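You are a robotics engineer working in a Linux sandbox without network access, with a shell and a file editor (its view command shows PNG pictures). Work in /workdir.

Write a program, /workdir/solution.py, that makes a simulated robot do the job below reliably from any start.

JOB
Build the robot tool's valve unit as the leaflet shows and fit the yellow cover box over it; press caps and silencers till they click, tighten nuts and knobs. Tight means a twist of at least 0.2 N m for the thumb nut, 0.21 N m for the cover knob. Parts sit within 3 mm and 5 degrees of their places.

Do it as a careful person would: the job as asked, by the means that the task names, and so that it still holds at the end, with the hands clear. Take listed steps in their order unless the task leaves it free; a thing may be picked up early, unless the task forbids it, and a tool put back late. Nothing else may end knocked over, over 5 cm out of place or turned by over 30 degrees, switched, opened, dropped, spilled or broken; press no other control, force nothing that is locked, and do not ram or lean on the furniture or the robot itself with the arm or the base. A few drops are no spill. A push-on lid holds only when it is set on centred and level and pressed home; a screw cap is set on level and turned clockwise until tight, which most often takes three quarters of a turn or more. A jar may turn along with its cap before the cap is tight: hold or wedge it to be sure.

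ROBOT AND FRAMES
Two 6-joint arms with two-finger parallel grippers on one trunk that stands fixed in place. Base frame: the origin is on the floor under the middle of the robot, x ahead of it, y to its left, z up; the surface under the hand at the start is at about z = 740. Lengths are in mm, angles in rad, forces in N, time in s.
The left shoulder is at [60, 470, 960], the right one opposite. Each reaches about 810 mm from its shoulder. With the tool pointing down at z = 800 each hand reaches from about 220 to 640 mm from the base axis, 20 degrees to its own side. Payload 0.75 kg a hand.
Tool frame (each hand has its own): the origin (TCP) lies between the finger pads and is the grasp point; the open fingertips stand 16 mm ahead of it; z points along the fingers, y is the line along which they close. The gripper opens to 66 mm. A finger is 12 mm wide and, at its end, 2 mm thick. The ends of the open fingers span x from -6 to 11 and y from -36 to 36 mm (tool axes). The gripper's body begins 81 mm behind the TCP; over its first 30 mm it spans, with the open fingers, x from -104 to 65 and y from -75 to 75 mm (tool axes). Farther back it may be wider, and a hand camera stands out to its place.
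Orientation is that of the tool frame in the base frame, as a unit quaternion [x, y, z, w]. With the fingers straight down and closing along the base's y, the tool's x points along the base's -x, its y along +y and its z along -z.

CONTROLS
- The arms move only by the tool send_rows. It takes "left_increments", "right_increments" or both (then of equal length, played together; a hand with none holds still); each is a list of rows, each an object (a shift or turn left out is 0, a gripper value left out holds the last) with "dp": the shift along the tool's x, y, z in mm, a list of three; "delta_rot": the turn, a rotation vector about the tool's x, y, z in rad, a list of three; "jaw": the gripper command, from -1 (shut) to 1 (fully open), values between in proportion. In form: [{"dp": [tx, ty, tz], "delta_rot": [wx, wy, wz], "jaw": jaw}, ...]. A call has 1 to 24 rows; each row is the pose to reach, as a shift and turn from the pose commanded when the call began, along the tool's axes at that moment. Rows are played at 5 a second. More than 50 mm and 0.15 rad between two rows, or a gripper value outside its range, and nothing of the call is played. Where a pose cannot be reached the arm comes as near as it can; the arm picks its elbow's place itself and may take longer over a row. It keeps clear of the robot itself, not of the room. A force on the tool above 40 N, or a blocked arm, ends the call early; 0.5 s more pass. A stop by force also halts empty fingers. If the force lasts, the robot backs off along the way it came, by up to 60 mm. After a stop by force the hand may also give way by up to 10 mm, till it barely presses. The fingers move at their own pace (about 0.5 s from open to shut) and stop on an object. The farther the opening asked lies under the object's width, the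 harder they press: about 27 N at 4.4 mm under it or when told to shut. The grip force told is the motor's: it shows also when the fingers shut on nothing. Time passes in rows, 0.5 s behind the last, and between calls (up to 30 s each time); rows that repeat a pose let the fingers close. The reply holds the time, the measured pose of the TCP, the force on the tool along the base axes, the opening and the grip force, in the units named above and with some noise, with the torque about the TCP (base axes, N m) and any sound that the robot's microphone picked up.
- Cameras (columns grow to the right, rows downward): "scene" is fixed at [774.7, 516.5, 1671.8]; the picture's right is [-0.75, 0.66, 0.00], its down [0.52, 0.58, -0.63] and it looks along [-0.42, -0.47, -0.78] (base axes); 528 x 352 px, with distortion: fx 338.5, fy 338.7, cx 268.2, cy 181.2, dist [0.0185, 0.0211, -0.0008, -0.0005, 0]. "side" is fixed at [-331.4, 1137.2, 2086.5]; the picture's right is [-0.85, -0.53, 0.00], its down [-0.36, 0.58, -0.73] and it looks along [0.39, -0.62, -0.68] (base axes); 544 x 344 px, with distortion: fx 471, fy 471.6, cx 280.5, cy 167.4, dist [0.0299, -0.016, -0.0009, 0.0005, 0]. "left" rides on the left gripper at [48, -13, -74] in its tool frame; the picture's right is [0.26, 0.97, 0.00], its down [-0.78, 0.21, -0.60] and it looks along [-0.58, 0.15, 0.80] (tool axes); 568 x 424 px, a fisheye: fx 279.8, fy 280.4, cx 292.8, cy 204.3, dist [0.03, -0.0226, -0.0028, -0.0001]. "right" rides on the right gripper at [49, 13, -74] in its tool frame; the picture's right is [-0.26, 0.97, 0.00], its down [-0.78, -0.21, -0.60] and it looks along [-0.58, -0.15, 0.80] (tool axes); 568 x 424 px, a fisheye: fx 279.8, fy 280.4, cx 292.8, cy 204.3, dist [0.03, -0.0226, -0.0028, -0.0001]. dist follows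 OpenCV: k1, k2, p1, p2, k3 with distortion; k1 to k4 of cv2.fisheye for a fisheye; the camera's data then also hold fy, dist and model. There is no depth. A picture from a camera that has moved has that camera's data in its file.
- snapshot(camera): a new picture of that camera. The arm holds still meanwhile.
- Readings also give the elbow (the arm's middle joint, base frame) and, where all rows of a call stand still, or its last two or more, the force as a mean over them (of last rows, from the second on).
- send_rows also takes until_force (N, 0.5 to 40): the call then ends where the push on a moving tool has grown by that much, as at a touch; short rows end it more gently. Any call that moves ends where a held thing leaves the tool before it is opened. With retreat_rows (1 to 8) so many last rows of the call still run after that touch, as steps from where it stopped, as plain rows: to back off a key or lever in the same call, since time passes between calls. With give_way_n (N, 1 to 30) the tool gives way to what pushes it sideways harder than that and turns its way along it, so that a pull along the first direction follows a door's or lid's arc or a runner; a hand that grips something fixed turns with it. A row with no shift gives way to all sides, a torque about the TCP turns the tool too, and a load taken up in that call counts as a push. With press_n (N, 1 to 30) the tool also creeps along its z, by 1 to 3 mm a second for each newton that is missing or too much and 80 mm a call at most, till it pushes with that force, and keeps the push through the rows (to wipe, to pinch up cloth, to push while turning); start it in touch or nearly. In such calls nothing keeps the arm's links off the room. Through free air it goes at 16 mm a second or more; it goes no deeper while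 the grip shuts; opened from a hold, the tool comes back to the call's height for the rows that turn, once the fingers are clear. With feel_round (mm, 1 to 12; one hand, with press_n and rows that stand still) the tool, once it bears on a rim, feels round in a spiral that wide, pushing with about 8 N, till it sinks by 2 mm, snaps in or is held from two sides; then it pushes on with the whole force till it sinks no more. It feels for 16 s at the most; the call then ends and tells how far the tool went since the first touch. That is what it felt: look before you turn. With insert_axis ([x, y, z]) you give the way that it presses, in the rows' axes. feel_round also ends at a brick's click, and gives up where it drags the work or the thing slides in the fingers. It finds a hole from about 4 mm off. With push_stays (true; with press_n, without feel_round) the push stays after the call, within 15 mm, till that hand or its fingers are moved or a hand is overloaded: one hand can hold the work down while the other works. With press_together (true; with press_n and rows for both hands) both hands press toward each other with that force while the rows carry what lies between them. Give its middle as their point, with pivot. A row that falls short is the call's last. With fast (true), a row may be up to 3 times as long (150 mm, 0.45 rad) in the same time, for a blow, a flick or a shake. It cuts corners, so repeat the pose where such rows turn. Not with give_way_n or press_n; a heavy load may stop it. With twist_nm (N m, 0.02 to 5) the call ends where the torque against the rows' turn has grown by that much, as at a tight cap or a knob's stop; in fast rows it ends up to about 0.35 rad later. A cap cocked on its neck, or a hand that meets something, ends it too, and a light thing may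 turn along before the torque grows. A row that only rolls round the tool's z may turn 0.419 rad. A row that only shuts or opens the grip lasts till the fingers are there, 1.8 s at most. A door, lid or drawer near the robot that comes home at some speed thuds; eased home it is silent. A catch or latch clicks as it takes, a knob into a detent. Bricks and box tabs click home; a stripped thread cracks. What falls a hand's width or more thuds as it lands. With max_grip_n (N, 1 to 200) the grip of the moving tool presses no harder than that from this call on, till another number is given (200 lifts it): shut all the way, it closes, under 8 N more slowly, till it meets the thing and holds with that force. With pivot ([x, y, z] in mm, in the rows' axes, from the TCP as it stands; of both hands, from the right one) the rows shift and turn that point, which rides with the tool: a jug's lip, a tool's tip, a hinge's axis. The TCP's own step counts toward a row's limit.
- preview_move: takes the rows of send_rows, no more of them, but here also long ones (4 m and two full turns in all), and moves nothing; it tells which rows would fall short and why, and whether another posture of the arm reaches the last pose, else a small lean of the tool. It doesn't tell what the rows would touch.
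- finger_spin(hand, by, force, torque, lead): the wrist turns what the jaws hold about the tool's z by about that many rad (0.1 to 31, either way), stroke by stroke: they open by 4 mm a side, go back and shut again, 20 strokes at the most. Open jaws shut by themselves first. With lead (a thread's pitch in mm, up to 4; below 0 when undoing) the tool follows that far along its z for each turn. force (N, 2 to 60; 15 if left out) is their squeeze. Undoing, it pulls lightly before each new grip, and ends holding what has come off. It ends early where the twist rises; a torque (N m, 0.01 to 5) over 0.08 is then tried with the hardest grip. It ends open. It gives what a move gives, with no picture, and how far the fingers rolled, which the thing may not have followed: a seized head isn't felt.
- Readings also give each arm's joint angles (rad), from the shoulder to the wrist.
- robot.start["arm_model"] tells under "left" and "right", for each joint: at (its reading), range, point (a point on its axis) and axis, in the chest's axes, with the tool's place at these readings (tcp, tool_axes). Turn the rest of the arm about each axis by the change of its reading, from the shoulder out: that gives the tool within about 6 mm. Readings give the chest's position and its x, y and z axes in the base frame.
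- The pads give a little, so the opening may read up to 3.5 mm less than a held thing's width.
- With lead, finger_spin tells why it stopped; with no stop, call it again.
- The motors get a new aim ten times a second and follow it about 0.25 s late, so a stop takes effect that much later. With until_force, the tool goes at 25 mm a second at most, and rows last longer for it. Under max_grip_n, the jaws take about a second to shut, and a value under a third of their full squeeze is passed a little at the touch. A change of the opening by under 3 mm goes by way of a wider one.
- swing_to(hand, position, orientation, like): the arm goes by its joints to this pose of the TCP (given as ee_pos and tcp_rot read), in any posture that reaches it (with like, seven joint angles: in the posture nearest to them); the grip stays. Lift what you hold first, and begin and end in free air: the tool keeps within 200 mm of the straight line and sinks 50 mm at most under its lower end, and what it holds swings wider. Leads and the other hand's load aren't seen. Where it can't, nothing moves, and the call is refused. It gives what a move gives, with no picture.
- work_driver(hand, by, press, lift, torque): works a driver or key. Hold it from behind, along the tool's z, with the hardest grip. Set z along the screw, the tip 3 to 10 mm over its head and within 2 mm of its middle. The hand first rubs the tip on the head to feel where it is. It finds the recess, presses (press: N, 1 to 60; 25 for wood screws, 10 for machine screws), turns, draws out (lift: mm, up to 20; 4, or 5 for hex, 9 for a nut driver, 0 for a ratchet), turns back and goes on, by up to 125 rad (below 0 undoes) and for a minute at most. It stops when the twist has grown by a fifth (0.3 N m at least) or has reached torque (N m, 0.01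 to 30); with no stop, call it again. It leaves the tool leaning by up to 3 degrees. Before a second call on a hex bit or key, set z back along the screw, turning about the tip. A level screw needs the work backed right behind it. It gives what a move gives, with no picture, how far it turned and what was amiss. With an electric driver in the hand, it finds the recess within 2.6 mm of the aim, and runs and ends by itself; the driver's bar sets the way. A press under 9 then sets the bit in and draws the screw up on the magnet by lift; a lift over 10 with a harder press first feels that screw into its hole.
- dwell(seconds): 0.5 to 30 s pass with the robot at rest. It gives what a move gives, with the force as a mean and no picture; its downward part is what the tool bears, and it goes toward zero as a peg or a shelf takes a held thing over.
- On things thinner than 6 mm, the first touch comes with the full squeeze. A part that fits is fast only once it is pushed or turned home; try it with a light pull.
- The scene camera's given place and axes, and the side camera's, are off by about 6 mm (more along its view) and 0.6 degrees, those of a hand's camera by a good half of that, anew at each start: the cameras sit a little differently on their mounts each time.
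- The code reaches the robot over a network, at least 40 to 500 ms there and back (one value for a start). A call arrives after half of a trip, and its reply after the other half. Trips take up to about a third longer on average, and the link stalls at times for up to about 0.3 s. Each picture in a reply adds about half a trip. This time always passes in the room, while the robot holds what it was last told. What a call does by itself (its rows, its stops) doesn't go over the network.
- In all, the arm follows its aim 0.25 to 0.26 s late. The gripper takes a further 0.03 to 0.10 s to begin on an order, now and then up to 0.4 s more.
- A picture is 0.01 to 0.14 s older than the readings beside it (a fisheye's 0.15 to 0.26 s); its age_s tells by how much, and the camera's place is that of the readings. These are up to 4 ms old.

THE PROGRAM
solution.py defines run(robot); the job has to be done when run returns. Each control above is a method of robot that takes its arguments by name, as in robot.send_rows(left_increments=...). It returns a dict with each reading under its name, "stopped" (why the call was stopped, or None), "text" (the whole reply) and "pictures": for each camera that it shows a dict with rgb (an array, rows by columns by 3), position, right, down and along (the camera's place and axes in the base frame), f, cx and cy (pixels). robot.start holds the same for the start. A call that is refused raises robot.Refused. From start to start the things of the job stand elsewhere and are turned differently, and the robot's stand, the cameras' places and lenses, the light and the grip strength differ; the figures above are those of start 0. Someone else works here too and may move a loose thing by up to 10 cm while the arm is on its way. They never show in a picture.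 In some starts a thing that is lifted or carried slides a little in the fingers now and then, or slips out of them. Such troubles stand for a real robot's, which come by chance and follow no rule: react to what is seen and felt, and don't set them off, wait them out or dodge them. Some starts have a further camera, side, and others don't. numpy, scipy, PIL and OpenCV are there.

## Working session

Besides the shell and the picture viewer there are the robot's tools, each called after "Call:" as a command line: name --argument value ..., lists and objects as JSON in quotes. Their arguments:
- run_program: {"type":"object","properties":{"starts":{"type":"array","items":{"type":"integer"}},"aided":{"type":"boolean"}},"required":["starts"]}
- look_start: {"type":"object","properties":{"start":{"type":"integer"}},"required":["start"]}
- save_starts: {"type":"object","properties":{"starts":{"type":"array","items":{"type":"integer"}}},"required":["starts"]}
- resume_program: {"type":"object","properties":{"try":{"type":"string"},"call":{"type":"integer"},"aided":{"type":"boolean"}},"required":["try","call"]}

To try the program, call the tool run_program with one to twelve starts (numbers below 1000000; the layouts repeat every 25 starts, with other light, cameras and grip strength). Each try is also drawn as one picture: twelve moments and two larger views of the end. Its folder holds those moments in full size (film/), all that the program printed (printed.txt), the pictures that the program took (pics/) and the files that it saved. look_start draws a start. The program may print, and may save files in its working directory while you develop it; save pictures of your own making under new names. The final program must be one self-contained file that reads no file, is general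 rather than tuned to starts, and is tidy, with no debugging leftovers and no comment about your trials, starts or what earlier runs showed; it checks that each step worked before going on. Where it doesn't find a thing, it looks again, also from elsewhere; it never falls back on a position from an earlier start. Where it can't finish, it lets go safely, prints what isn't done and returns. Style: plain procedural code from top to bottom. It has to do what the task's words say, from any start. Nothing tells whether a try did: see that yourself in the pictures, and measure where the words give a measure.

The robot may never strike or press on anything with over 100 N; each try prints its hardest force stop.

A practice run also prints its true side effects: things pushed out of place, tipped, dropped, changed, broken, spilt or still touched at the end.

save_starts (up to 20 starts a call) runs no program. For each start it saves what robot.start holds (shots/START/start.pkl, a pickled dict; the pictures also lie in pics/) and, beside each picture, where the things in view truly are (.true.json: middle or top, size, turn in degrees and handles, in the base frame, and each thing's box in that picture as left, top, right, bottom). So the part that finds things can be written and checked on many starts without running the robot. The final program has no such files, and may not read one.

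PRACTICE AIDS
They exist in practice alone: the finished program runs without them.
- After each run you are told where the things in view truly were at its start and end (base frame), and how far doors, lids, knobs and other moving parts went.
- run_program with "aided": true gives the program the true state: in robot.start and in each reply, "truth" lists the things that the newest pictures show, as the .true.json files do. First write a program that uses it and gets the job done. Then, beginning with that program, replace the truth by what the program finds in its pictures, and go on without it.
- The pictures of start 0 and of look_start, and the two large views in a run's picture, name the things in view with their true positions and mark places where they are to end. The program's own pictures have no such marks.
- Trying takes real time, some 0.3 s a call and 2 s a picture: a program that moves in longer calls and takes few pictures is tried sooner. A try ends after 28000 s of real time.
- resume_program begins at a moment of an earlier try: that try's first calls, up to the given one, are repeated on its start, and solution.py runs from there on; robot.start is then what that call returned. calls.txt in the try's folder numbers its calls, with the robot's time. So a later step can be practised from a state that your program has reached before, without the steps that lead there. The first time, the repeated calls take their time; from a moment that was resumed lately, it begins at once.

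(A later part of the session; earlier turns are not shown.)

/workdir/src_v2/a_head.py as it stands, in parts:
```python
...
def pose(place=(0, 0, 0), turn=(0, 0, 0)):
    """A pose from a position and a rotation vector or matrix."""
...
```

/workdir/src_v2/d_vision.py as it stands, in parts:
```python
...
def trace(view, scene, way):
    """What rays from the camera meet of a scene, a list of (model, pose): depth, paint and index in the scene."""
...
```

View /workdir/tmp/a.png

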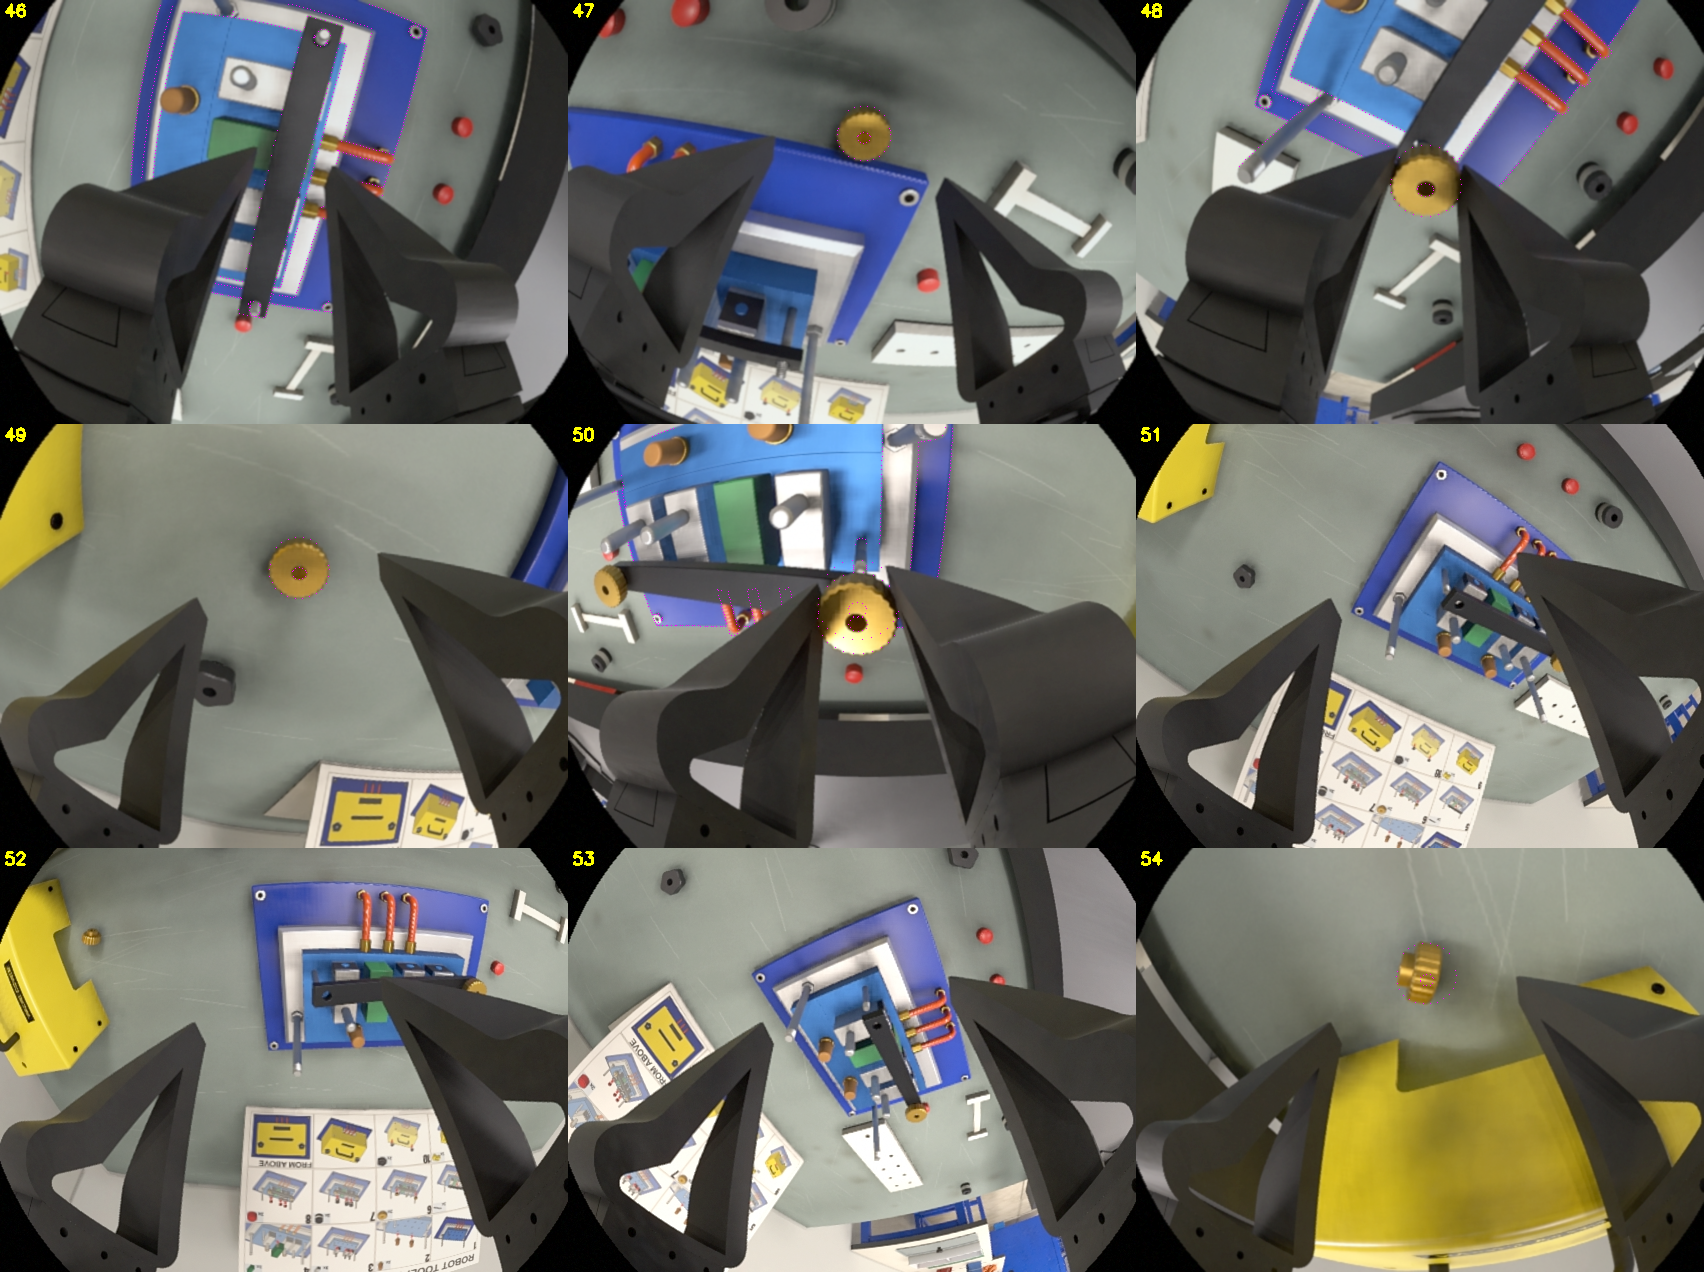

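```bash
cd /workdir && for s in 101 102 103 106 107; do echo "#### $s"; grep "== plan\|LOST\|SLIP\|no route\|pulled\|True sunk\|stopped\|heard" runs/016_start$s/trace.txt | sed 's/the commanded pose.*//; s/ off \[.*deg / /' | cut -c1-150 | awk '{k=substr($0,1,60)} k!=p{print} {p=k}' | grep -v "stroke \[" | head -70; done
```

```text
#### 101
== plan silencer left cost 0.7 final w 15 tilt 0>0 [406. 359. 740.] [487. 129. 778.] 31.0 25.0 stroke 0
  #62 t=157 l  6 seat_part/lower [487.1 127.8 811.5] F [ 4. -2. 12.] Tz 0.07 w 13.9 g 32.8   heard: snap
== plan silencer left cost 5.5 final w 15 tilt 40>40 [570.   3. 740.] [487.  65. 778.] 31.0 25.0 stroke 0
  #81 t=192 l  7 seat_part/lower [481.5  67.7 810.8] F [-5.  5. 12.] Tz 0.02 w 14.2 g 32.9   heard: snap
== plan valve left cost 1.0 final w 54 tilt 0>0 [420. 476. 740.] [436. 145. 780.] 66.0 64.0 stroke 0
== plan valve left cost 0.8 final w 54 tilt 8>8 [412. 412. 740.] [436. 113. 780.] 66.0 64.0 stroke 0
== plan valve left cost 1.0 final w 54 tilt 8>8 [636. 499. 740.] [436.  49. 780.] 66.0 64.0 stroke 0
== plan blanking block left cost 3.6 final w 54 tilt 24>24 [628. 138. 740.] [436.  81. 780.] 66.0 64.0 stroke 0
== plan clamp bar left cost 1.8 final w 18 tilt 0>0 [309. 306. 752.] [420.  97. 816.] 34.0 28.0 stroke 0
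== plan thumb nut left cost 1.7 final w 26 tilt 0>0 [277.  53. 740.] [420. 173. 824.] 42.0 36.0 stroke 315
   pulled up by 0.1
   stroke 4.90 True sunk 6.9 height -0.6
   stroke 0.96 True sunk 7.1 height -1.5
   stroke 1.31 True sunk 7.3 height -2.5
   stroke 0.48 True sunk 7.3 height -2.9
== plan thumb nut left cost 2.1 final w 26 tilt 0>0 [291. -46. 740.] [420.  21. 824.] 42.0 36.0 stroke 315
   pulled up by 10.2
   pulled up by 3.8
  #299 t=709 l 15 screw_down/turn_back [447.4  32.8 851.3] F [-6.  8. -4.] Tz -0.22 w 19.9 g 32.7 {'fast': True} stopped in row 4 (left hand): the arm
  #300 t=711 l 19 put/seat_part [429.9  28.7 845.4] F [-9. 12. -3.] Tz -0.05 w 19.9 g 33.4  stopped in row 7 (left hand): the arm was blocked (hand on
  #302 t=714 l 20 seat_part/come_down [430.   29.1 846.3] F [ 2. -3.  1.] Tz 0.1 w 19.9 g 32.9  stopped in row 6 (left hand): the arm was blocked (han
  #303 t=716 l 20 seat_part/come_down [430.2  29.5 848. ] F [ 1. -2.  1.] Tz 0.14 w 19.9 g 32.7  stopped in row 5 (left hand): the arm was blocked (ha
  #304 t=718 l 20 seat_part/come_down [430.1  29.6 849.3] F [ 0. -1.  0.] Tz 0.18 w 19.9 g 32.8  stopped in row 5 (left hand): the arm was blocked (ha
#### 102
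== plan silencer left cost 0.7 final w 15 tilt 0>0 [527. 147. 740.] [433.  84. 778.] 31.0 25.0 stroke 0
  #65 t=147 l  6 seat_part/lower [436.   81.8 814.2] F [-5.  5. 11.] Tz 0.03 w 14.0 g 32.2   heard: snap
== plan silencer left cost 2.3 final w 15 tilt 24>24 [524.  -1. 740.] [433.  20. 778.] 31.0 25.0 stroke 0
  #82 t=173 l  7 seat_part/lower [431.8  22.1 811.7] F [1. 0. 9.] Tz 0.02 w 13.8 g 32.0   heard: snap
== plan valve left cost 0.9 final w 54 tilt 0>0 [586. 311. 740.] [383. 100. 780.] 66.0 64.0 stroke 0
== plan valve left cost 1.2 final w 54 tilt 8>8 [505. 526. 740.] [383.  68. 780.] 66.0 64.0 stroke 0
== plan valve left cost 4.7 final w 22 tilt 24>24 [581. 120. 740.] [382.   4. 780.] 38.0 32.0 stroke 0
== plan blanking block left cost 0.9 final w 54 tilt 8>8 [414. 251. 740.] [382.  36. 780.] 66.0 64.0 stroke 0
== plan clamp bar left cost 1.7 final w 18 tilt 0>0 [241. 312. 752.] [367.  52. 816.] 34.0 28.0 stroke 0
== plan thumb nut left cost 2.6 final w 26 tilt 16>16 [525.  76. 740.] [367. 128. 824.] 42.0 36.0 stroke 330
   pulled up by 0.6
   stroke 1.44 True sunk 7.6 height -0.8
   stroke 0.60 True sunk 7.7 height -1.0
   stroke 0.60 True sunk 7.8 height -1.0
   stroke 0.60 True sunk 7.8 height 0.4
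   stroke 0.60 True sunk 7.9 height 0.5
   stroke 0.60 True sunk 8.0 height 0.7
   stroke 0.60 True sunk 8.1 height -0.5
   stroke 1.44 True sunk 8.4 height -1.0
   stroke 0.60 True sunk 8.5 height 0.3
   stroke 0.60 True sunk 8.6 height -0.6
   stroke 0.60 True sunk 8.7 height -1.7
   stroke 0.60 True sunk 8.7 height -1.3
   stroke 0.60 True sunk 8.8 height -0.3
== plan thumb nut right cost 3.3 final w 26 tilt 8>8 [ 206. -159.  740.] [366. -24. 824.] 42.0 36.0 stroke 270
   pulled up by 4.6
   pulled up by 0.2
   stroke 0.47 True sunk 0.3 height 4.4
   stroke 0.47 True sunk 0.3 height 2.8
== plan coil left cost 1.0 final w 26 tilt 0>0 [354. 314. 740.] [396. 100. 816.] 42.0 36.0 stroke 0
== plan coil left cost 1.4 final w 26 tilt 16>16 [674. 415. 740.] [396.  68. 816.] 42.0 36.0 stroke 0
== plan coil left cost 2.1 final w 26 tilt 16>16 [681. 326. 740.] [396.   4. 816.] 42.0 36.0 stroke 0
== plan cap left cost 0.9 final w 18 tilt 0>0 [292. 392. 740.] [396. 100. 840.] 34.0 28.0 stroke 0
  #462 t=939 l  6 seat_part/lower [398.7  97.4 861.3] F [ 6. -7. 14.] Tz -0.09 w 16.1 g 32.2   heard: snap
== plan cap left cost 1.1 final w 18 tilt 8>8 [573. 204. 740.] [396.  68. 840.] 34.0 28.0 stroke 0
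  #480 t=971 l  6 seat_part/lower [396.8  66.4 862.2] F [-0.  1. 11.] Tz 0.0 w 16.5 g 31.6   heard: snap
== plan cap left cost 1.4 final w 18 tilt 8>8 [225. 183. 740.] [396.   4. 840.] 34.0 28.0 stroke 0
  #496 t=1000 l  6 seat_part/lower [397.4   2.9 861.7] F [-6.  7.  8.] Tz 0.0 w 16.4 g 32.4   heard: snap
== plan cover right cost 3.5 final w 11 tilt 30>30 [ 376. -344.  740.] [396.  52. 752.] 27.0 21.0 stroke 0
  #513 t=1044 r 17 seat_cover/come_down [396.2  51.3 995.1] F [-10. -13.  -8.] Tz 0.03 w 11.6 g 32.3  stopped in row 8 (right hand): the force on the 
  #514 t=1046 r 11 seat_cover/come_down [396.4  49.7 956.9] F [ -6. -11.  -8.] Tz 0.04 w 11.6 g 32.2  stopped in row 2 (right hand): the force on the 
  #515 t=1047 r  8 seat_cover/come_down [393.9  47.9 932.7] F [-14. -18.  -8.] Tz -0.02 w 11.6 g 32.2  stopped in row 3 (right hand): the force on the
  #516 t=1048 r  6 seat_cover/come_down [391.4  48.1 906.4] F [-5. -6. -6.] Tz 0.04 w 11.6 g 31.9  stopped in row 3 (right hand): the force on the too
  #517 t=1050 r  5 seat_cover/come_down [391.9  48.9 900.2] F [ -9. -12. -10.] Tz -0.08 w 11.6 g 32.2  stopped in row 4 (right hand): the force on the
== plan knob left cost 1.9 final w 29 tilt 0>0 [229. -54. 740.] [426. 147. 860.] 45.0 39.0 stroke 315
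   pulled up by 0.5
   stroke 5.26 True sunk 7.6 height 1.1
   stroke 0.12 True sunk 7.6 height -1.2
== plan knob right cost 2.6 final w 29 tilt 0>0 [ 363. -126.  740.] [425. -43. 860.] 45.0 39.0 stroke 315
   pulled up by 0.2
   stroke 5.14 True sunk 7.6 height -3.3
   stroke 0.48 True sunk 7.7 height -2.3
#### 103
== plan silencer left cost 2.2 final w 15 tilt 24>24 [618. 113. 740.] [479.  32. 778.] 31.0 25.0 stroke 0
  #64 t=167 l  7 seat_part/lower [477.2  32.1 813.9] F [ 1. -1. 12.] Tz 0.1 w 13.8 g 32.7   heard: snap
== plan silencer right cost 4.2 final w 15 tilt 35>35 [609. -47. 740.] [479. -32. 778.] 31.0 25.0 stroke 0
  #87 t=216 r  6 seat_part/lower [474.2 -32.8 812.5] F [-4. -6. 11.] Tz 0.14 w 13.9 g 33.0   heard: snap
== plan valve left cost 1.5 final w 54 tilt 0>0 [297. 434. 740.] [428.  48. 780.] 66.0 64.0 stroke 0
== plan valve left cost 8.5 REGRIP w 54 tilt 30>40 [460. 302. 747.] [270. 190. 740.] 66.0 66.0 stroke 0
== plan valve left cost 1.2 final w 54 tilt 8>8 [270. 190. 740.] [428.  16. 780.] 66.0 64.0 stroke 0
== plan valve left cost 15.7 REGRIP w 54 tilt 15>15 [588. 241. 751.] [270. 190. 751.] 66.0 66.0 stroke 0
== plan valve left cost 9.9 REGRIP w 54 tilt 40>50 [270. 190. 751.] [240.  80. 740.] 66.0 66.0 stroke 0
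== plan valve right cost 1.8 final w 54 tilt 0>0 [240.  80. 740.] [428. -48. 780.] 66.0 64.0 stroke 0
== plan blanking block left cost 1.6 final w 54 tilt 8>8 [420. 190. 740.] [428. -16. 780.] 66.0 64.0 stroke 0
== plan clamp bar left cost 2.9 final w 18 tilt 8>8 [332. 277. 752.] [412.  -0. 816.] 34.0 28.0 stroke 0
== plan thumb nut left cost 2.7 final w 26 tilt 16>16 [ 248. -117.  740.] [412.  76. 824.] 42.0 36.0 stroke 315
   pulled up by 1.0
   stroke 4.78 True sunk 8.6 height 7.7
   stroke 0.48 True sunk 8.7 height 8.0
== plan thumb nut right cost 6.1 final w 26 tilt 24>24 [615. -98. 740.] [412. -76. 824.] 42.0 36.0 stroke 210
  #398 t=960 r  6 seat_part/come_down [421.6 -84.2 849.9] F [ 2.  0. -2.] Tz 0.01 w 0.1 g 23.7  stopped in row 6 (right hand): the force on the tool p
   SLIPPED
   LOST thumb nut
#### 106
== plan silencer left cost 0.5 final w 15 tilt 0>0 [609. 359. 740.] [483. 134. 778.] 31.0 25.0 stroke 0
  #69 t=149 l  7 seat_part/lower [483.9 133.2 809.1] F [-10.   7.   9.] Tz -0.02 w 14.5 g 26.8   heard: snap
== plan silencer left cost 0.4 final w 15 tilt 8>8 [290. 133. 740.] [483.  70. 778.] 31.0 25.0 stroke 0
  #88 t=180 l  6 seat_part/lower [484.6  68.8 812.1] F [-8.  8.  7.] Tz 0.06 w 14.4 g 26.7   heard: snap
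== plan valve left cost 1.0 final w 54 tilt 0>0 [379. 382. 740.] [432. 150. 780.] 66.0 64.0 stroke 0
== plan valve left cost 1.1 final w 54 tilt 0>0 [339. 528. 740.] [432. 118. 780.] 66.0 64.0 stroke 0
== plan valve left cost 1.2 final w 54 tilt 8>8 [628. 279. 740.] [432.  54. 780.] 66.0 64.0 stroke 0
== plan blanking block left cost 1.6 final w 54 tilt 16>16 [685. 489. 740.] [432.  86. 780.] 66.0 64.0 stroke 0
== plan clamp bar left cost 1.7 final w 18 tilt 0>0 [257. 339. 752.] [416. 102. 816.] 34.0 28.0 stroke 0
== plan thumb nut left cost 2.3 final w 26 tilt 8>8 [584. 166. 740.] [416. 178. 824.] 42.0 36.0 stroke 300
   pulled up by 0.8
   stroke 5.24 True sunk 7.5 height 0.2
   stroke 2.74 True sunk 7.9 height -0.4
   stroke 0.12 True sunk 8.0 height -1.2
== plan thumb nut left cost 3.8 final w 26 tilt 16>16 [344. -84. 740.] [416.  26. 824.] 42.0 36.0 stroke 180
   pulled up by 9.4
   pulled up by 10.6
   pulled up by 7.1
  #345 t=715 l  4 seat_part/come_down [408.9  20.8 855.1] F [ 2. -2. -1.] Tz 0.07 w 23.3 g 27.0  stopped in row 4 (left hand): the force on the tool p
   pulled up by 0.2
   stroke 0.58 True sunk 6.1 height 0.9
   stroke 0.58 True sunk 6.2 height 2.8
   stroke 1.63 True sunk 6.4 height -1.3
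   stroke 0.47 True sunk 6.5 height 2.2
== plan coil left cost 0.7 final w 26 tilt 0>0 [397. 295. 740.] [445. 150. 816.] 42.0 36.0 stroke 0
== plan coil left cost 6.3 REGRIP w 24.8 tilt 6>7 [443. 150. 857.] [280. 110. 740.] 40.8 40.8 stroke 0
== plan coil left cost 0.7 final w 26 tilt 0>0 [280. 110. 740.] [445. 150. 816.] 42.0 36.0 stroke 0
== plan coil left cost 5.9 REGRIP w 23.1 tilt 2>2 [445. 150. 858.] [280. 110. 740.] 39.1 39.1 stroke 0
== plan coil left cost 0.7 final w 26 tilt 0>0 [280. 110. 740.] [445. 150. 816.] 42.0 36.0 stroke 0
== plan coil left cost 0.7 final w 26 tilt 0>0 [431. 495. 740.] [445. 118. 816.] 42.0 36.0 stroke 0
== plan coil left cost 5.8 REGRIP w 24.9 tilt 4>4 [444. 119. 857.] [280. 110. 740.] 40.9 40.9 stroke 0
== plan coil left cost 0.7 final w 26 tilt 0>0 [280. 110. 740.] [445. 118. 816.] 42.0 36.0 stroke 0
== plan coil left cost 6.0 REGRIP w 24.6 tilt 3>4 [444. 118. 857.] [280. 110. 740.] 40.6 40.6 stroke 0
== plan coil left cost 0.7 final w 26 tilt 0>0 [280. 110. 740.] [445. 118. 816.] 42.0 36.0 stroke 0
== plan coil left cost 6.0 REGRIP w 23.5 tilt 1>1 [445. 117. 859.] [280. 110. 740.] 39.5 39.5 stroke 0
== plan coil left cost 0.7 final w 26 tilt 0>0 [280. 110. 740.] [445. 118. 816.] 42.0 36.0 stroke 0
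== plan coil left cost 6.0 REGRIP w 23.0 tilt 0>0 [444. 118. 857.] [280. 110. 740.] 39.0 39.0 stroke 0
== plan coil left cost 0.7 final w 26 tilt 0>0 [280. 110. 740.] [445. 118. 816.] 42.0 36.0 stroke 0
== plan coil left cost 6.0 REGRIP w 23.1 tilt 0>0 [443. 116. 858.] [280. 110. 740.] 39.1 39.1 stroke 0
== plan coil left cost 0.7 final w 26 tilt 0>0 [280. 110. 740.] [445. 118. 816.] 42.0 36.0 stroke 0
== plan coil left cost 6.0 REGRIP w 23.1 tilt 1>1 [443. 117. 859.] [280. 110. 740.] 39.1 39.1 stroke 0
== plan coil left cost 0.7 final w 26 tilt 0>0 [280. 110. 740.] [445. 118. 816.] 42.0 36.0 stroke 0
== plan coil left cost 6.0 REGRIP w 23.3 tilt 0>0 [444. 118. 857.] [280. 110. 740.] 39.3 39.3 stroke 0
== plan coil left cost 0.7 final w 26 tilt 0>0 [280. 110. 740.] [445. 118. 816.] 42.0 36.0 stroke 0
== plan coil left cost 6.0 REGRIP w 23.3 tilt 1>1 [444. 118. 859.] [280. 110. 740.] 39.3 39.3 stroke 0
#### 107
== plan silencer right cost 0.5 final w 15 tilt 0>0 [ 508. -362.  740.] [ 432. -120.  778.] 31.0 25.0 stroke 0
  #63 t=133 r  6 seat_part/lower [ 433.4 -118.3  812.2] F [ 2.  2. 11.] Tz 0.0 w 14.4 g 26.9   heard: snap
== plan silencer right cost 1.9 final w 15 tilt 24>24 [528. -16. 740.] [ 432. -184.  778.] 31.0 25.0 stroke 0
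  #83 t=164 r  7 seat_part/lower [ 430.8 -184.8  812.6] F [1. 3. 8.] Tz -0.06 w 14.1 g 26.8   heard: snap
== plan valve right cost 1.0 final w 54 tilt 8>8 [ 531. -112.  740.] [ 381. -104.  780.] 66.0 64.0 stroke 0
== plan valve left cost 6.4 REGRIP w 22 tilt 0>0 [350. 230. 740.] [370.  50. 740.] 38.0 38.0 stroke 0
== plan valve right cost 1.3 final w 54 tilt 8>8 [370.  50. 740.] [ 381. -136.  780.] 66.0 64.0 stroke 0
   LOST valve
== plan valve left cost 6.4 REGRIP w 22 tilt 0>0 [407. 347. 740.] [240.  30. 740.] 38.0 38.0 stroke 0
== plan valve right cost 1.3 final w 54 tilt 8>8 [240.  30. 740.] [ 381. -136.  780.] 66.0 64.0 stroke 0
== plan valve left cost 15.1 REGRIP w 54 tilt 25>65 [373.  40. 751.] [240.  30. 740.] 66.0 66.0 stroke 0
== plan valve right cost 1.4 final w 54 tilt 8>8 [240.  30. 740.] [ 381. -200.  780.] 66.0 64.0 stroke 0
== plan blanking block right cost 1.0 final w 54 tilt 8>8 [ 526. -231.  740.] [ 381. -168.  780.] 66.0 64.0 stroke 0
== plan clamp bar right cost 3.9 final w 18 tilt 24>24 [252. 135. 752.] [ 365. -152.  816.] 34.0 28.0 stroke 0
== plan clamp bar left cost inf final w 18 tilt 21>45 [ 367. -149.  843.] [ 364. -157.  819.] 27.0 0.0 stroke 0
== plan clamp bar right cost 3.9 final w 18 tilt 24>24 [252. 135. 752.] [ 365. -152.  816.] 34.0 28.0 stroke 0
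== plan thumb nut right cost 1.8 final w 26 tilt 0>0 [ 366. -384.  740.] [365. -76. 824.] 42.0 36.0 stroke 285
   pulled up by 0.7
   stroke 2.01 True sunk 9.0 height 2.6
== plan thumb nut right cost 1.8 final w 26 tilt 0>0 [ 428. -344.  740.] [ 365. -228.  824.] 42.0 36.0 stroke 315
   LOST thumb nut
== plan thumb nut right cost 1.7 final w 26 tilt 0>0 [ 371. -389.  740.] [ 365. -228.  824.] 42.0 36.0 stroke 315
  #486 t=934 r  6 seat_part/come_down [ 376.2 -251.2  860.9] F [2. 0. 1.] Tz 0.02 w 23.3 g 26.8  stopped in row 5 (right hand): the arm was blocked (h
  #489 t=939 r  6 seat_part/come_down [ 376.8 -251.7  859.8] F [3. 1. 2.] Tz 0.03 w 23.4 g 27.0  stopped in row 5 (right hand): the arm was blocked (h
   pulled up by 5.2
   pulled up by 1.3
   stroke 2.39 True sunk 6.5 height -1.7
   stroke 0.48 True sunk 6.6 height -2.3
== plan coil left cost 3.4 final w 26 tilt 24>24 [617. 195. 740.] [ 394. -104.  816.] 42.0 36.0 stroke 0
== plan coil left cost 4.7 final w 26 tilt 35>35 [581. 139. 740.] [ 394. -136.  816.] 42.0 36.0 stroke 0
== plan coil left cost 7.3 REGRIP w 26 tilt 30>30 [582.  68. 740.] [240.  30. 740.] 42.0 42.0 stroke 0
  #619 t=1230 l 20 put/travel [334.8  24.9 819.5] F [-7. 10.  2.] Tz 0.13 w 0.2 g 21.7  stopped in row 15 (left hand): the held thing left the tool; 
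   SLIPPED
   LOST coil
== plan coil left cost 12.0 REGRIP w 26 tilt 15>0 [414.  52. 753.] [370. 100. 753.] 42.0 42.0 stroke 0
== plan coil right cost 5.4 final w 26 tilt 50>40 [370. 100. 753.] [ 394. -200.  816.] 42.0 36.0 stroke 0
```

```bash
cd /workdir && cat > dev/tr.sh <<'EOF'
#!/bin/bash
# usage: tr.sh RUN from_call to_call
awk -v a=$2 -v b=$3 '/^  #/{n=substr($1,2)+0} n>=a&&n<=b' /workdir/runs/$1/trace.txt | sed "s/the commanded pose.*//; s/  */ /g; s/\[ /[/g; s/ \]/]/g; s/{'twist_nm': [0-9.]*}//" | cut -c1-${W:-170}
EOF
chmod +x dev/tr.sh; grep -n "LOST valve" -B42 runs/016_start107/trace.txt | grep -o "#[0-9]*" | sed -n '1p;$p'; dev/tr.sh 016_start107 116 142
```

```text
#101
#129
 #116 t=225 l 7 make_move/pick [351.3 227.6 779.9] off [-0.9 -0.1 -1.3] 0.3 deg F [0. -1. 5.] Tz 0.01 w 38.0 g 0.0 
 #117 t=226 l 1 ke_move/pick/set_fingers [351.2 227.6 779.4] off [-1. -0.2 -1.8] 0.3 deg F [2. -2. 6.] Tz -0.04 w 21.4 g 26.6 
 #118 t=227 l 3 pick/rise [351.6 227.3 809.] off [0.4 -0.3 -0.4] 0.3 deg F [0. -0. -9.] Tz 0.04 w 21.4 g 27.3 
 #119 t=231 l 12 put/travel [369.7 52.3 802.4] off [-2.3 3.5 -3.3] 0.5 deg F [1. -1. 4.] Tz 0.06 w 21.4 g 26.6 
 #120 picture 30 left
 fit valve 0.64 94 [-0.06 0.49 -0.79 -0.09 0.4 0.36] [0.11 0.13 0.2 0.37 0.59 0.34]
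 #121 t=233 l 5 put/come_down [373.5 46.6 784.] off [1.9 -1.9 0.] 0.3 deg F [1. -1. 4.] Tz 0.05 w 21.4 g 27.6 
 #122 t=234 l 4 put/lower [372.9 46.3 779.3] off [1.3 -2.3 0.4] 0.2 deg F [-6. 10. 11.] Tz 0.0 w 21.4 g 26.7 
 #123 t=235 l 1 put/let_go [375.3 43.6 783.7] off [2.4 -2.7 4.4] 0.3 deg F [-9. 12. 2.] Tz -0.03 w 21.4 g 27.2 
 #124 t=236 l 1 put/let_go/set_fingers [375.7 42.7 784.3] off [2.8 -3.6 5.] 0.5 deg F [-1. 1. 2.] Tz -0.03 w 38.2 g 0.4 
 #125 t=238 l 6 let_go/rise [375.1 43.1 846.4] off [-0.6 0.4 -1.1] 0.2 deg F [1. -2. -8.] Tz -0.06 w 38.2 g 0.0 
== plan valve right cost 1.3 final w 54 tilt 8>8 [370. 50. 740.] [381. -136. 780.] 66.0 64.0 stroke 0
 #126 t=244 l 22 travel/travel [289.3 499.9 1009.1] off [-0.7 -0.1 -0.9] 1.2 deg F [10. 0. 1.] Tz 0.01 w 38.2 g 0.0 
 #127 t=249 r 24 pick/travel [406. 11.1 900.9] off [35.3 -40.1 58.6] 4.6 deg F [-14. -18. -4.] Tz 0.05 w 64.3 g 0.0 
 #128 t=251 r 6 pick/travel [372.9 51.9 832.9] off [2.2 0.6 -9.5] 1.7 deg F [2. 2. 4.] Tz 0.03 w 64.3 g 0.2 
 #129 picture 31 right
 fit valve 0.07 8 [2.16 0.35 0.04 -0. -0. -0.99] [0.98 0.75 1.19 0.4 0.4 3.37]
 support -2.03 6318.0
 LOST valve
 #130 t=254 r 8 search/travel [336.8 15.9 988.1] off [1.2 -1.5 7.6] 1.7 deg F [-3. -6. -6.] Tz -0.01 w 64.3 g 0.0 
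 #131 picture 32 right
 #132 t=257 r 7 search/travel [315.3 25.8 975.8] off [-0.6 -2.4 -4.6] 0.7 deg F [-2. -5. -1.] Tz 0.05 w 64.3 g 0.0 
 #133 picture 33 right
 #134 t=260 r 12 search/travel [360.1 2.8 980.8] off [0. -0.9 0.4] 0.3 deg F [-12. -17. -5.] Tz -0.03 w 64.3 g 0.0 
 #135 picture 34 right
== plan valve left cost 6.4 REGRIP w 22 tilt 0>0 [407. 347. 740.] [240. 30. 740.] 38.0 38.0 stroke 0
 #136 t=274 r 23 travel/travel [286.6 -500.8 1003.4] off [-3.4 -0.8 -6.6] 1.4 deg F [8. -0. 4.] Tz 0.01 w 64.3 g 0.1 
 #137 t=278 l 11 pick/travel [411.1 347.1 838.7] off [1.4 -0.1 -3.4] 0.4 deg F [-8. 3. 2.] Tz 0.04 w 66.2 g 0.1 
 #138 picture 35 left
 fit valve 0.87 63 [-0.01 0.16 -0.05 -0.05 0.02 0.14] [0.22 0.21 0.67 0.38 0.34 0.56]
 support 3.02 4878.0
 #139 t=279 l 5 pick/come_down [409.4 347.1 829.3] off [-0.4 -0.2 1.3] 0.5 deg F [2. -1. 4.] Tz -0.02 w 38.3 g 0.0 
 #140 t=282 l 7 make_move/pick [408.4 347.5 782.6] off [-1.4 0.2 1.6] 0.2 deg F [2. -1. 5.] Tz 0.14 w 38.3 g 0.0 
 #141 t=282 l 1 make_move/pick [411.9 346.8 782.9] off [2.1 -0.5 1.9] 0.3 deg F [-9. 2. 4.] Tz 0.07 w 38.3 g 0.1 
 #142 t=284 l 1 ke_move/pick/set_fingers [412.4 346.3 782.6] off [2.7 -1. 1.6] 0.2 deg F [-10. 4. 3.] Tz 0.04 w 21.2 g 27.3 
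```

```bash
cd /workdir && W=260 dev/tr.sh 016_start102 505 530
```

```text
 #505 t=1026 r 4 make_move/pick [375.8 -344. 885.9] off [-0.7 0.1 -0.2] 0.3 deg F [1. 0. 6.] Tz -0.24 w 27.0 g 0.1 
 #506 t=1027 r 1 ke_move/pick/set_fingers [375.8 -343.7 885.1] off [-0.6 0.4 -1.] 0.3 deg F [2. 3. 6.] Tz -0.31 w 11.6 g 31.7 
 #507 t=1028 r 3 pick/rise [375.7 -342.7 913.5] off [-0.1 1. -1.6] 0.4 deg F [0. 1. -13.] Tz 0.2 w 11.6 g 31.7 
 #508 t=1034 r 24 put/travel [412.1 -30. 1066.8] off [16.5 -82. 19.3] 30.0 deg F [-14. -17. -15.] Tz -0.09 w 11.6 g 31.9 
 #509 t=1036 r 8 put/travel [395. 54.7 1044.3] off [-0.6 2.7 -3.1] 0.8 deg F [-14. -20. -11.] Tz 0.0 w 11.6 g 32.1 
 #510 picture 63 right
 fit cover 0.54 119 [-0.17 0.45 -0.48 -1.32 -4.7 0.11] [0.92 0.14 0.48 0.18 0.49 0.25]
 fit cover 0.74 166 [-1.18 0.53 0.72 -1.2 -6.6 0.77] [0.46 0.08 0.26 0.09 0.19 0.13]
 #511 t=1041 l 15 <genexpr>/travel [225.1 241.3 953.6] off [4.6 2.9 -1.7] 0.9 deg F [5. -7. 1.] Tz 0.02 w 65.5 g 0.0 
 #512 picture 64 left
 fit cover 0.85 183 [-1.11 0.03 -0.58 0.18 0.33 -0.27] [0.44 0.51 0.36 0.23 0.15 0.26]
 fixture 0.80 514 [-0.37 -0.21 0.02 -0.06 -0. -0.09] [0.91 0.72 1.09 0.15 0.17 0.12]
 miss 22.0 height 148.3
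 #513 t=1044 r 17 seat_cover/come_down [396.2 51.3 995.1] off [1. 0.9 76.5] 2.7 deg F [-10. -13. -8.] Tz 0.03 w 11.6 g 32.3 stopped in row 8 (right hand): the force on the tool passed its limit at 40 N (the readings are from after the stop); 
 #514 t=1046 r 11 seat_cover/come_down [396.4 49.7 956.9] off [1.2 -0.7 38.3] 5.0 deg F [-6. -11. -8.] Tz 0.04 w 11.6 g 32.2 stopped in row 2 (right hand): the force on the tool passed its limit at 40 N (the readings are from after the stop); 
 #515 t=1047 r 8 seat_cover/come_down [393.9 47.9 932.7] off [-1.3 -2.4 14.] 5.7 deg F [-14. -18. -8.] Tz -0.02 w 11.6 g 32.2 stopped in row 3 (right hand): the force on the tool passed its limit at 40 N (the readings are from after the stop); 
 #516 t=1048 r 6 seat_cover/come_down [391.4 48.1 906.4] off [-3.7 -2.3 -12.3] 5.8 deg F [-5. -6. -6.] Tz 0.04 w 11.6 g 31.9 stopped in row 3 (right hand): the force on the tool passed its limit at 40 N (the readings are from after the stop); 
 #517 t=1050 r 5 seat_cover/come_down [391.9 48.9 900.2] off [-3.2 -1.5 -18.4] 2.3 deg F [-9. -12. -10.] Tz -0.08 w 11.6 g 32.2 stopped in row 4 (right hand): the force on the tool passed its limit at 40 N (the readings are from after the stop); 
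 #518 picture 65 left
 fit cover 0.81 261 [-1.52 -0.96 -0.36 2.77 -1.94 -1.42] [0.53 0.56 0.3 0.24 0.24 0.24]
 fixture 0.90 245 [-0.3 -0.21 -0.08 0.01 0.01 0.] [1.08 0.85 1.24 0.17 0.2 0.13]
 miss 3.4 height 3.0
 #519 t=1052 r 6 seat_cover/come_down [395.5 49.4 919.4] off [0.3 -1.4 1.1] 0.7 deg F [-5. -7. -4.] Tz -0.02 w 11.6 g 31.9 
 #520 t=1054 r 4 seat_cover/come_down [394.4 51. 911.8] off [-0.8 0.1 -6.6] 0.3 deg F [13. 16. -4.] Tz 0.02 w 11.6 g 32.1 
 #521 t=1056 r 5 seat_cover/come_down [395.5 51.3 918.2] off [0.3 0.5 -0.1] 0.1 deg F [12. 18. -2.] Tz 0.01 w 11.6 g 31.9 
 #522 picture 66 left
 fit cover 0.87 278 [-1.63 -0.89 -0.54 2.98 -2.63 -1.31] [0.42 0.45 0.21 0.19 0.19 0.21]
 fixture 0.82 297 [-0.35 -0.01 -0. 0.03 -0. 0.01] [1.01 0.82 1.18 0.16 0.19 0.13]
 miss 2.1 height 21.1
 #523 t=1058 r 4 seat_cover/come_down [397. 50.7 921.4] off [1.8 -0.5 3.2] 0.7 deg F [2. 3. 0.] Tz 0.04 w 11.6 g 31.9 
 #524 t=1059 r 4 seat_cover/come_down [394.8 50.6 919.7] off [-0.5 -0.6 1.5] 0.2 deg F [-10. -14. -6.] Tz -0.08 w 11.6 g 31.6 
 #525 t=1061 r 4 seat_cover/come_down [396.6 50.9 920.9] off [1.3 -0.3 2.7] 0.5 deg F [0. -0. -0.] Tz -0.01 w 11.6 g 32.1 
 #526 t=1062 r 4 seat_cover/come_down [396.2 52.5 922.5] off [1. 1.4 4.3] 0.5 deg F [4. 5. -4.] Tz -0.05 w 11.6 g 31.7 
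 #527 t=1064 r 4 seat_cover/come_down [395.4 50.2 913.1] off [0.2 -0.9 -5.1] 0.6 deg F [6. 8. -1.] Tz 0.02 w 11.6 g 31.9 
 #528 t=1066 r 8 seat_cover/lower [396.4 50.2 897.5] off [1.2 -1. 0.3] 0.3 deg F [2. 3. 5.] Tz -0.03 w 11.6 g 31.8 
 #529 picture 67 left
 fit cover 0.80 259 [-1.77 -0.59 -0.14 2.46 -2.85 -1.18] [0.47 0.5 0.26 0.22 0.21 0.23]
 fixture 0.92 262 [-0.13 0.04 -0.07 0.02 0.01 0.03] [1.01 0.85 1.18 0.16 0.19 0.13]
 height 0.1
 #530 t=1068 r 1 put/let_go [396.3 50.2 897.5] off [-0.1 0. -0.] 0.0 deg F [-0. -1. -1.] Tz -0.11 w 11.6 g 32.0 
```

```bash
cd /workdir && cat dev/jl.py; python dev/jl.py 016_start102 507-528; python dev/jl.py 016_start107 116-125
```

```text
import pickle,sys,glob,numpy as np
np.set_printoptions(precision=1,suppress=True,linewidth=200,sign=' ',floatmode='fixed')
run=sys.argv[1]; a,b=map(int,sys.argv[2].split('-'))
f=max(glob.glob(f'/workdir/runs/{run}/c/*.pkl'),key=lambda p:int(p.split('/')[-1][:-4]))
log=pickle.load(open(f,'rb'))['log']; last=None
F=lambda v:' '.join('%6.1f'%x for x in v*1000)
for n,h,q,c,g,_,force,tq in log:
    if a<=n<=b: print(n,h[0],'moved',F(q-last) if last is not None else '','| err',F(q-g),'| cmd-q',F(c-q))
    last=q
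507 r moved    1.7  -66.5  -39.9   65.1   78.2  -99.0 | err    1.0    2.7    2.5   -0.2   -7.7   -2.6 | cmd-q    0.8  -18.0  -16.2   -1.5   11.8   -0.6
508 r moved  189.9  556.5 -1378.6  785.1  546.0 -1826.2 | err  -46.4 -247.6  327.2 -192.9  -15.5  446.8 | cmd-q   -4.9   -4.3  -10.0   10.1   -6.0   -4.2
509 r moved   52.6  282.3 -386.4  182.4   49.3 -434.2 | err    6.2   34.8  -59.2  -10.5   33.8   12.6 | cmd-q   -3.6  -33.5   43.8   16.8  -42.5  -15.8
511 l moved -1912.2 -1383.6 2190.0  -12.7 -1124.4  346.3 | err   21.9    8.0   -1.9  -14.4   -0.2   34.0 | cmd-q  -24.5  -13.8    9.9   17.7   -3.4  -37.2
513 r moved 1933.0 1471.7 -2228.4  -72.3 1184.4 -329.5 | err    2.0  112.9 -479.4  -29.7  403.1   98.5 | cmd-q   -3.2 -111.4  480.1   35.3 -410.9 -101.7
514 r moved   -3.6   -6.3  134.9    6.1  -85.3  -25.5 | err   -1.6  106.5 -344.5  -23.7  317.8   72.9 | cmd-q   -1.0 -105.1  345.2   29.2 -325.6  -76.1
515 r moved    2.0  -19.2  115.3    1.0  -81.9  -18.6 | err    0.4   87.3 -229.3  -22.7  235.9   54.3 | cmd-q    1.1  -85.8  229.9   28.2 -243.7  -57.5
516 r moved    3.8   -2.9   92.5    3.0  -85.5  -22.7 | err    4.1   84.4 -136.7  -19.7  150.4   31.6 | cmd-q   -5.1  -82.9  137.4   25.2 -158.1  -34.8
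517 r moved   -2.0  -53.7  133.3   19.7 -138.3  -23.7 | err    2.1   30.7   -3.4    0.1   12.1    7.9 | cmd-q   -4.7  -29.3    4.1    5.5  -19.9  -11.1
519 r moved   -9.9   37.6 -138.1    7.2  132.2   20.9 | err   -2.6    8.1  -20.8    0.6   25.4    3.4 | cmd-q    0.0   -6.4   21.7    5.1  -32.5   -6.6
520 r moved    4.2   -2.2   30.5   -1.3  -35.6   -8.0 | err    1.5    5.9    9.7   -0.6  -10.2   -4.6 | cmd-q    0.9  -18.1   -8.9    3.3    3.1    1.4
521 r moved   -0.6   -3.8  -13.5   -2.3   10.5    7.0 | err    0.9    2.1   -3.8   -2.9    0.4    2.4 | cmd-q   -3.5  -14.3    4.6    7.5   -7.5   -5.6
523 r moved   -0.4    3.5  -18.5   -8.8   16.3    0.2 | err   -1.1   -9.0    7.5   -4.9   -8.9   -2.6 | cmd-q    2.8   10.8   -6.6    7.2    1.9   -0.6
524 r moved    0.8    7.6  -10.1    5.4   15.9    0.3 | err   -0.3   -1.4   -2.6    0.5    7.0   -2.3 | cmd-q    2.7    3.1    3.5    5.2  -14.0   -0.9
525 r moved    0.1    2.0   -8.2   -7.3    1.1    0.7 | err   -0.2    0.6  -10.8   -6.7    8.1   -1.6 | cmd-q    0.8    1.1   11.7    9.0  -15.1   -1.6
526 r moved    0.7   -1.7   -0.1    5.0   -5.6    2.3 | err    0.6   -1.1  -10.9   -1.7    2.5    0.7 | cmd-q   -0.2  -15.7   11.8    7.4   -9.5   -3.9
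527 r moved   -0.2    0.9   27.1   -2.3  -16.0    5.9 | err    0.4   -0.2   16.2   -4.1  -13.5    6.6 | cmd-q   -1.9    2.0  -15.3    9.8    6.5   -9.8
528 r moved   -2.0    8.7   36.0    5.4  -43.9  -25.0 | err   -1.3    0.5   -2.8   -4.2    3.7   -1.7 | cmd-q   -0.3   13.7   10.8    0.9   -0.1   -1.5
116 l moved   -0.6  111.6   20.4   -7.1 -124.1    0.4 | err   -2.0    3.9   -1.0    0.4    1.7   -3.6 | cmd-q    4.6    6.8    9.0   -3.7   -5.3    6.8
117 l moved    1.2    1.4   -0.3   -3.9   -0.4    6.0 | err   -0.7    5.4   -1.3   -3.5    1.3    2.4 | cmd-q    2.3    7.5    8.8    0.4   -4.0   -1.2
118 l moved    1.0  -67.4  -17.7   -2.4   90.3    4.2 | err    1.0    4.7   -6.3   -2.7    6.9    4.6 | cmd-q   -1.0  -15.4   -1.7    3.7   -3.3   -6.0
119 l moved -242.3  397.8 -716.9   10.5  317.8 -205.1 | err   -2.3   -5.2   22.2    7.8  -11.4   -8.3 | cmd-q   -0.3   18.7  -14.2   -4.7    7.8    5.3
121 l moved    3.1   46.4  -22.3  -11.3  -36.1    8.3 | err    2.3    9.4  -18.8   -4.9    9.9    8.2 | cmd-q    0.1    4.1   26.8    1.6  -13.5   -5.0
122 l moved   -4.1    8.6    0.5    8.2   -7.9  -12.0 | err   -1.7    9.2  -19.6    3.3   12.1   -3.8 | cmd-q   -0.9   12.7   31.9   -2.0  -15.9    0.6
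123 l moved    1.0    0.9  -18.3   -1.0   11.7   -0.2 | err    1.0    0.9  -18.3   -1.0   11.7   -0.2 | cmd-q   -1.0   -0.9   18.3    1.0  -11.7    0.2
124 l moved   -0.3    0.4   -3.0   -0.3   -0.2   -0.1 | err    0.7    1.3  -21.2   -1.4   11.5   -0.3 | cmd-q   -0.7   -1.3   21.2    1.4  -11.5    0.3
125 l moved    0.4  -94.8  -41.8   -1.6  137.7    4.7 | err    0.2   -0.5    4.6   -1.6   -3.0    4.5 | cmd-q    0.2  -13.1  -12.6    1.6    6.6   -4.1
```

```bash
cd /workdir && ls runs/016_start107; sed -n '1,3p;119,123p' runs/016_start107/calls.txt | cut -c1-400
```

```text
c
calls.txt
film
film.png
pics
printed.txt
solution.py
trace.txt
v
1 2.5 s send_rows
2 5.8 s send_rows
3 6.0 s snapshot
119 230.6 s send_rows
120 230.7 s snapshot
121 232.6 s send_rows
122 234.1 s send_rows
123 234.9 s send_rows
```

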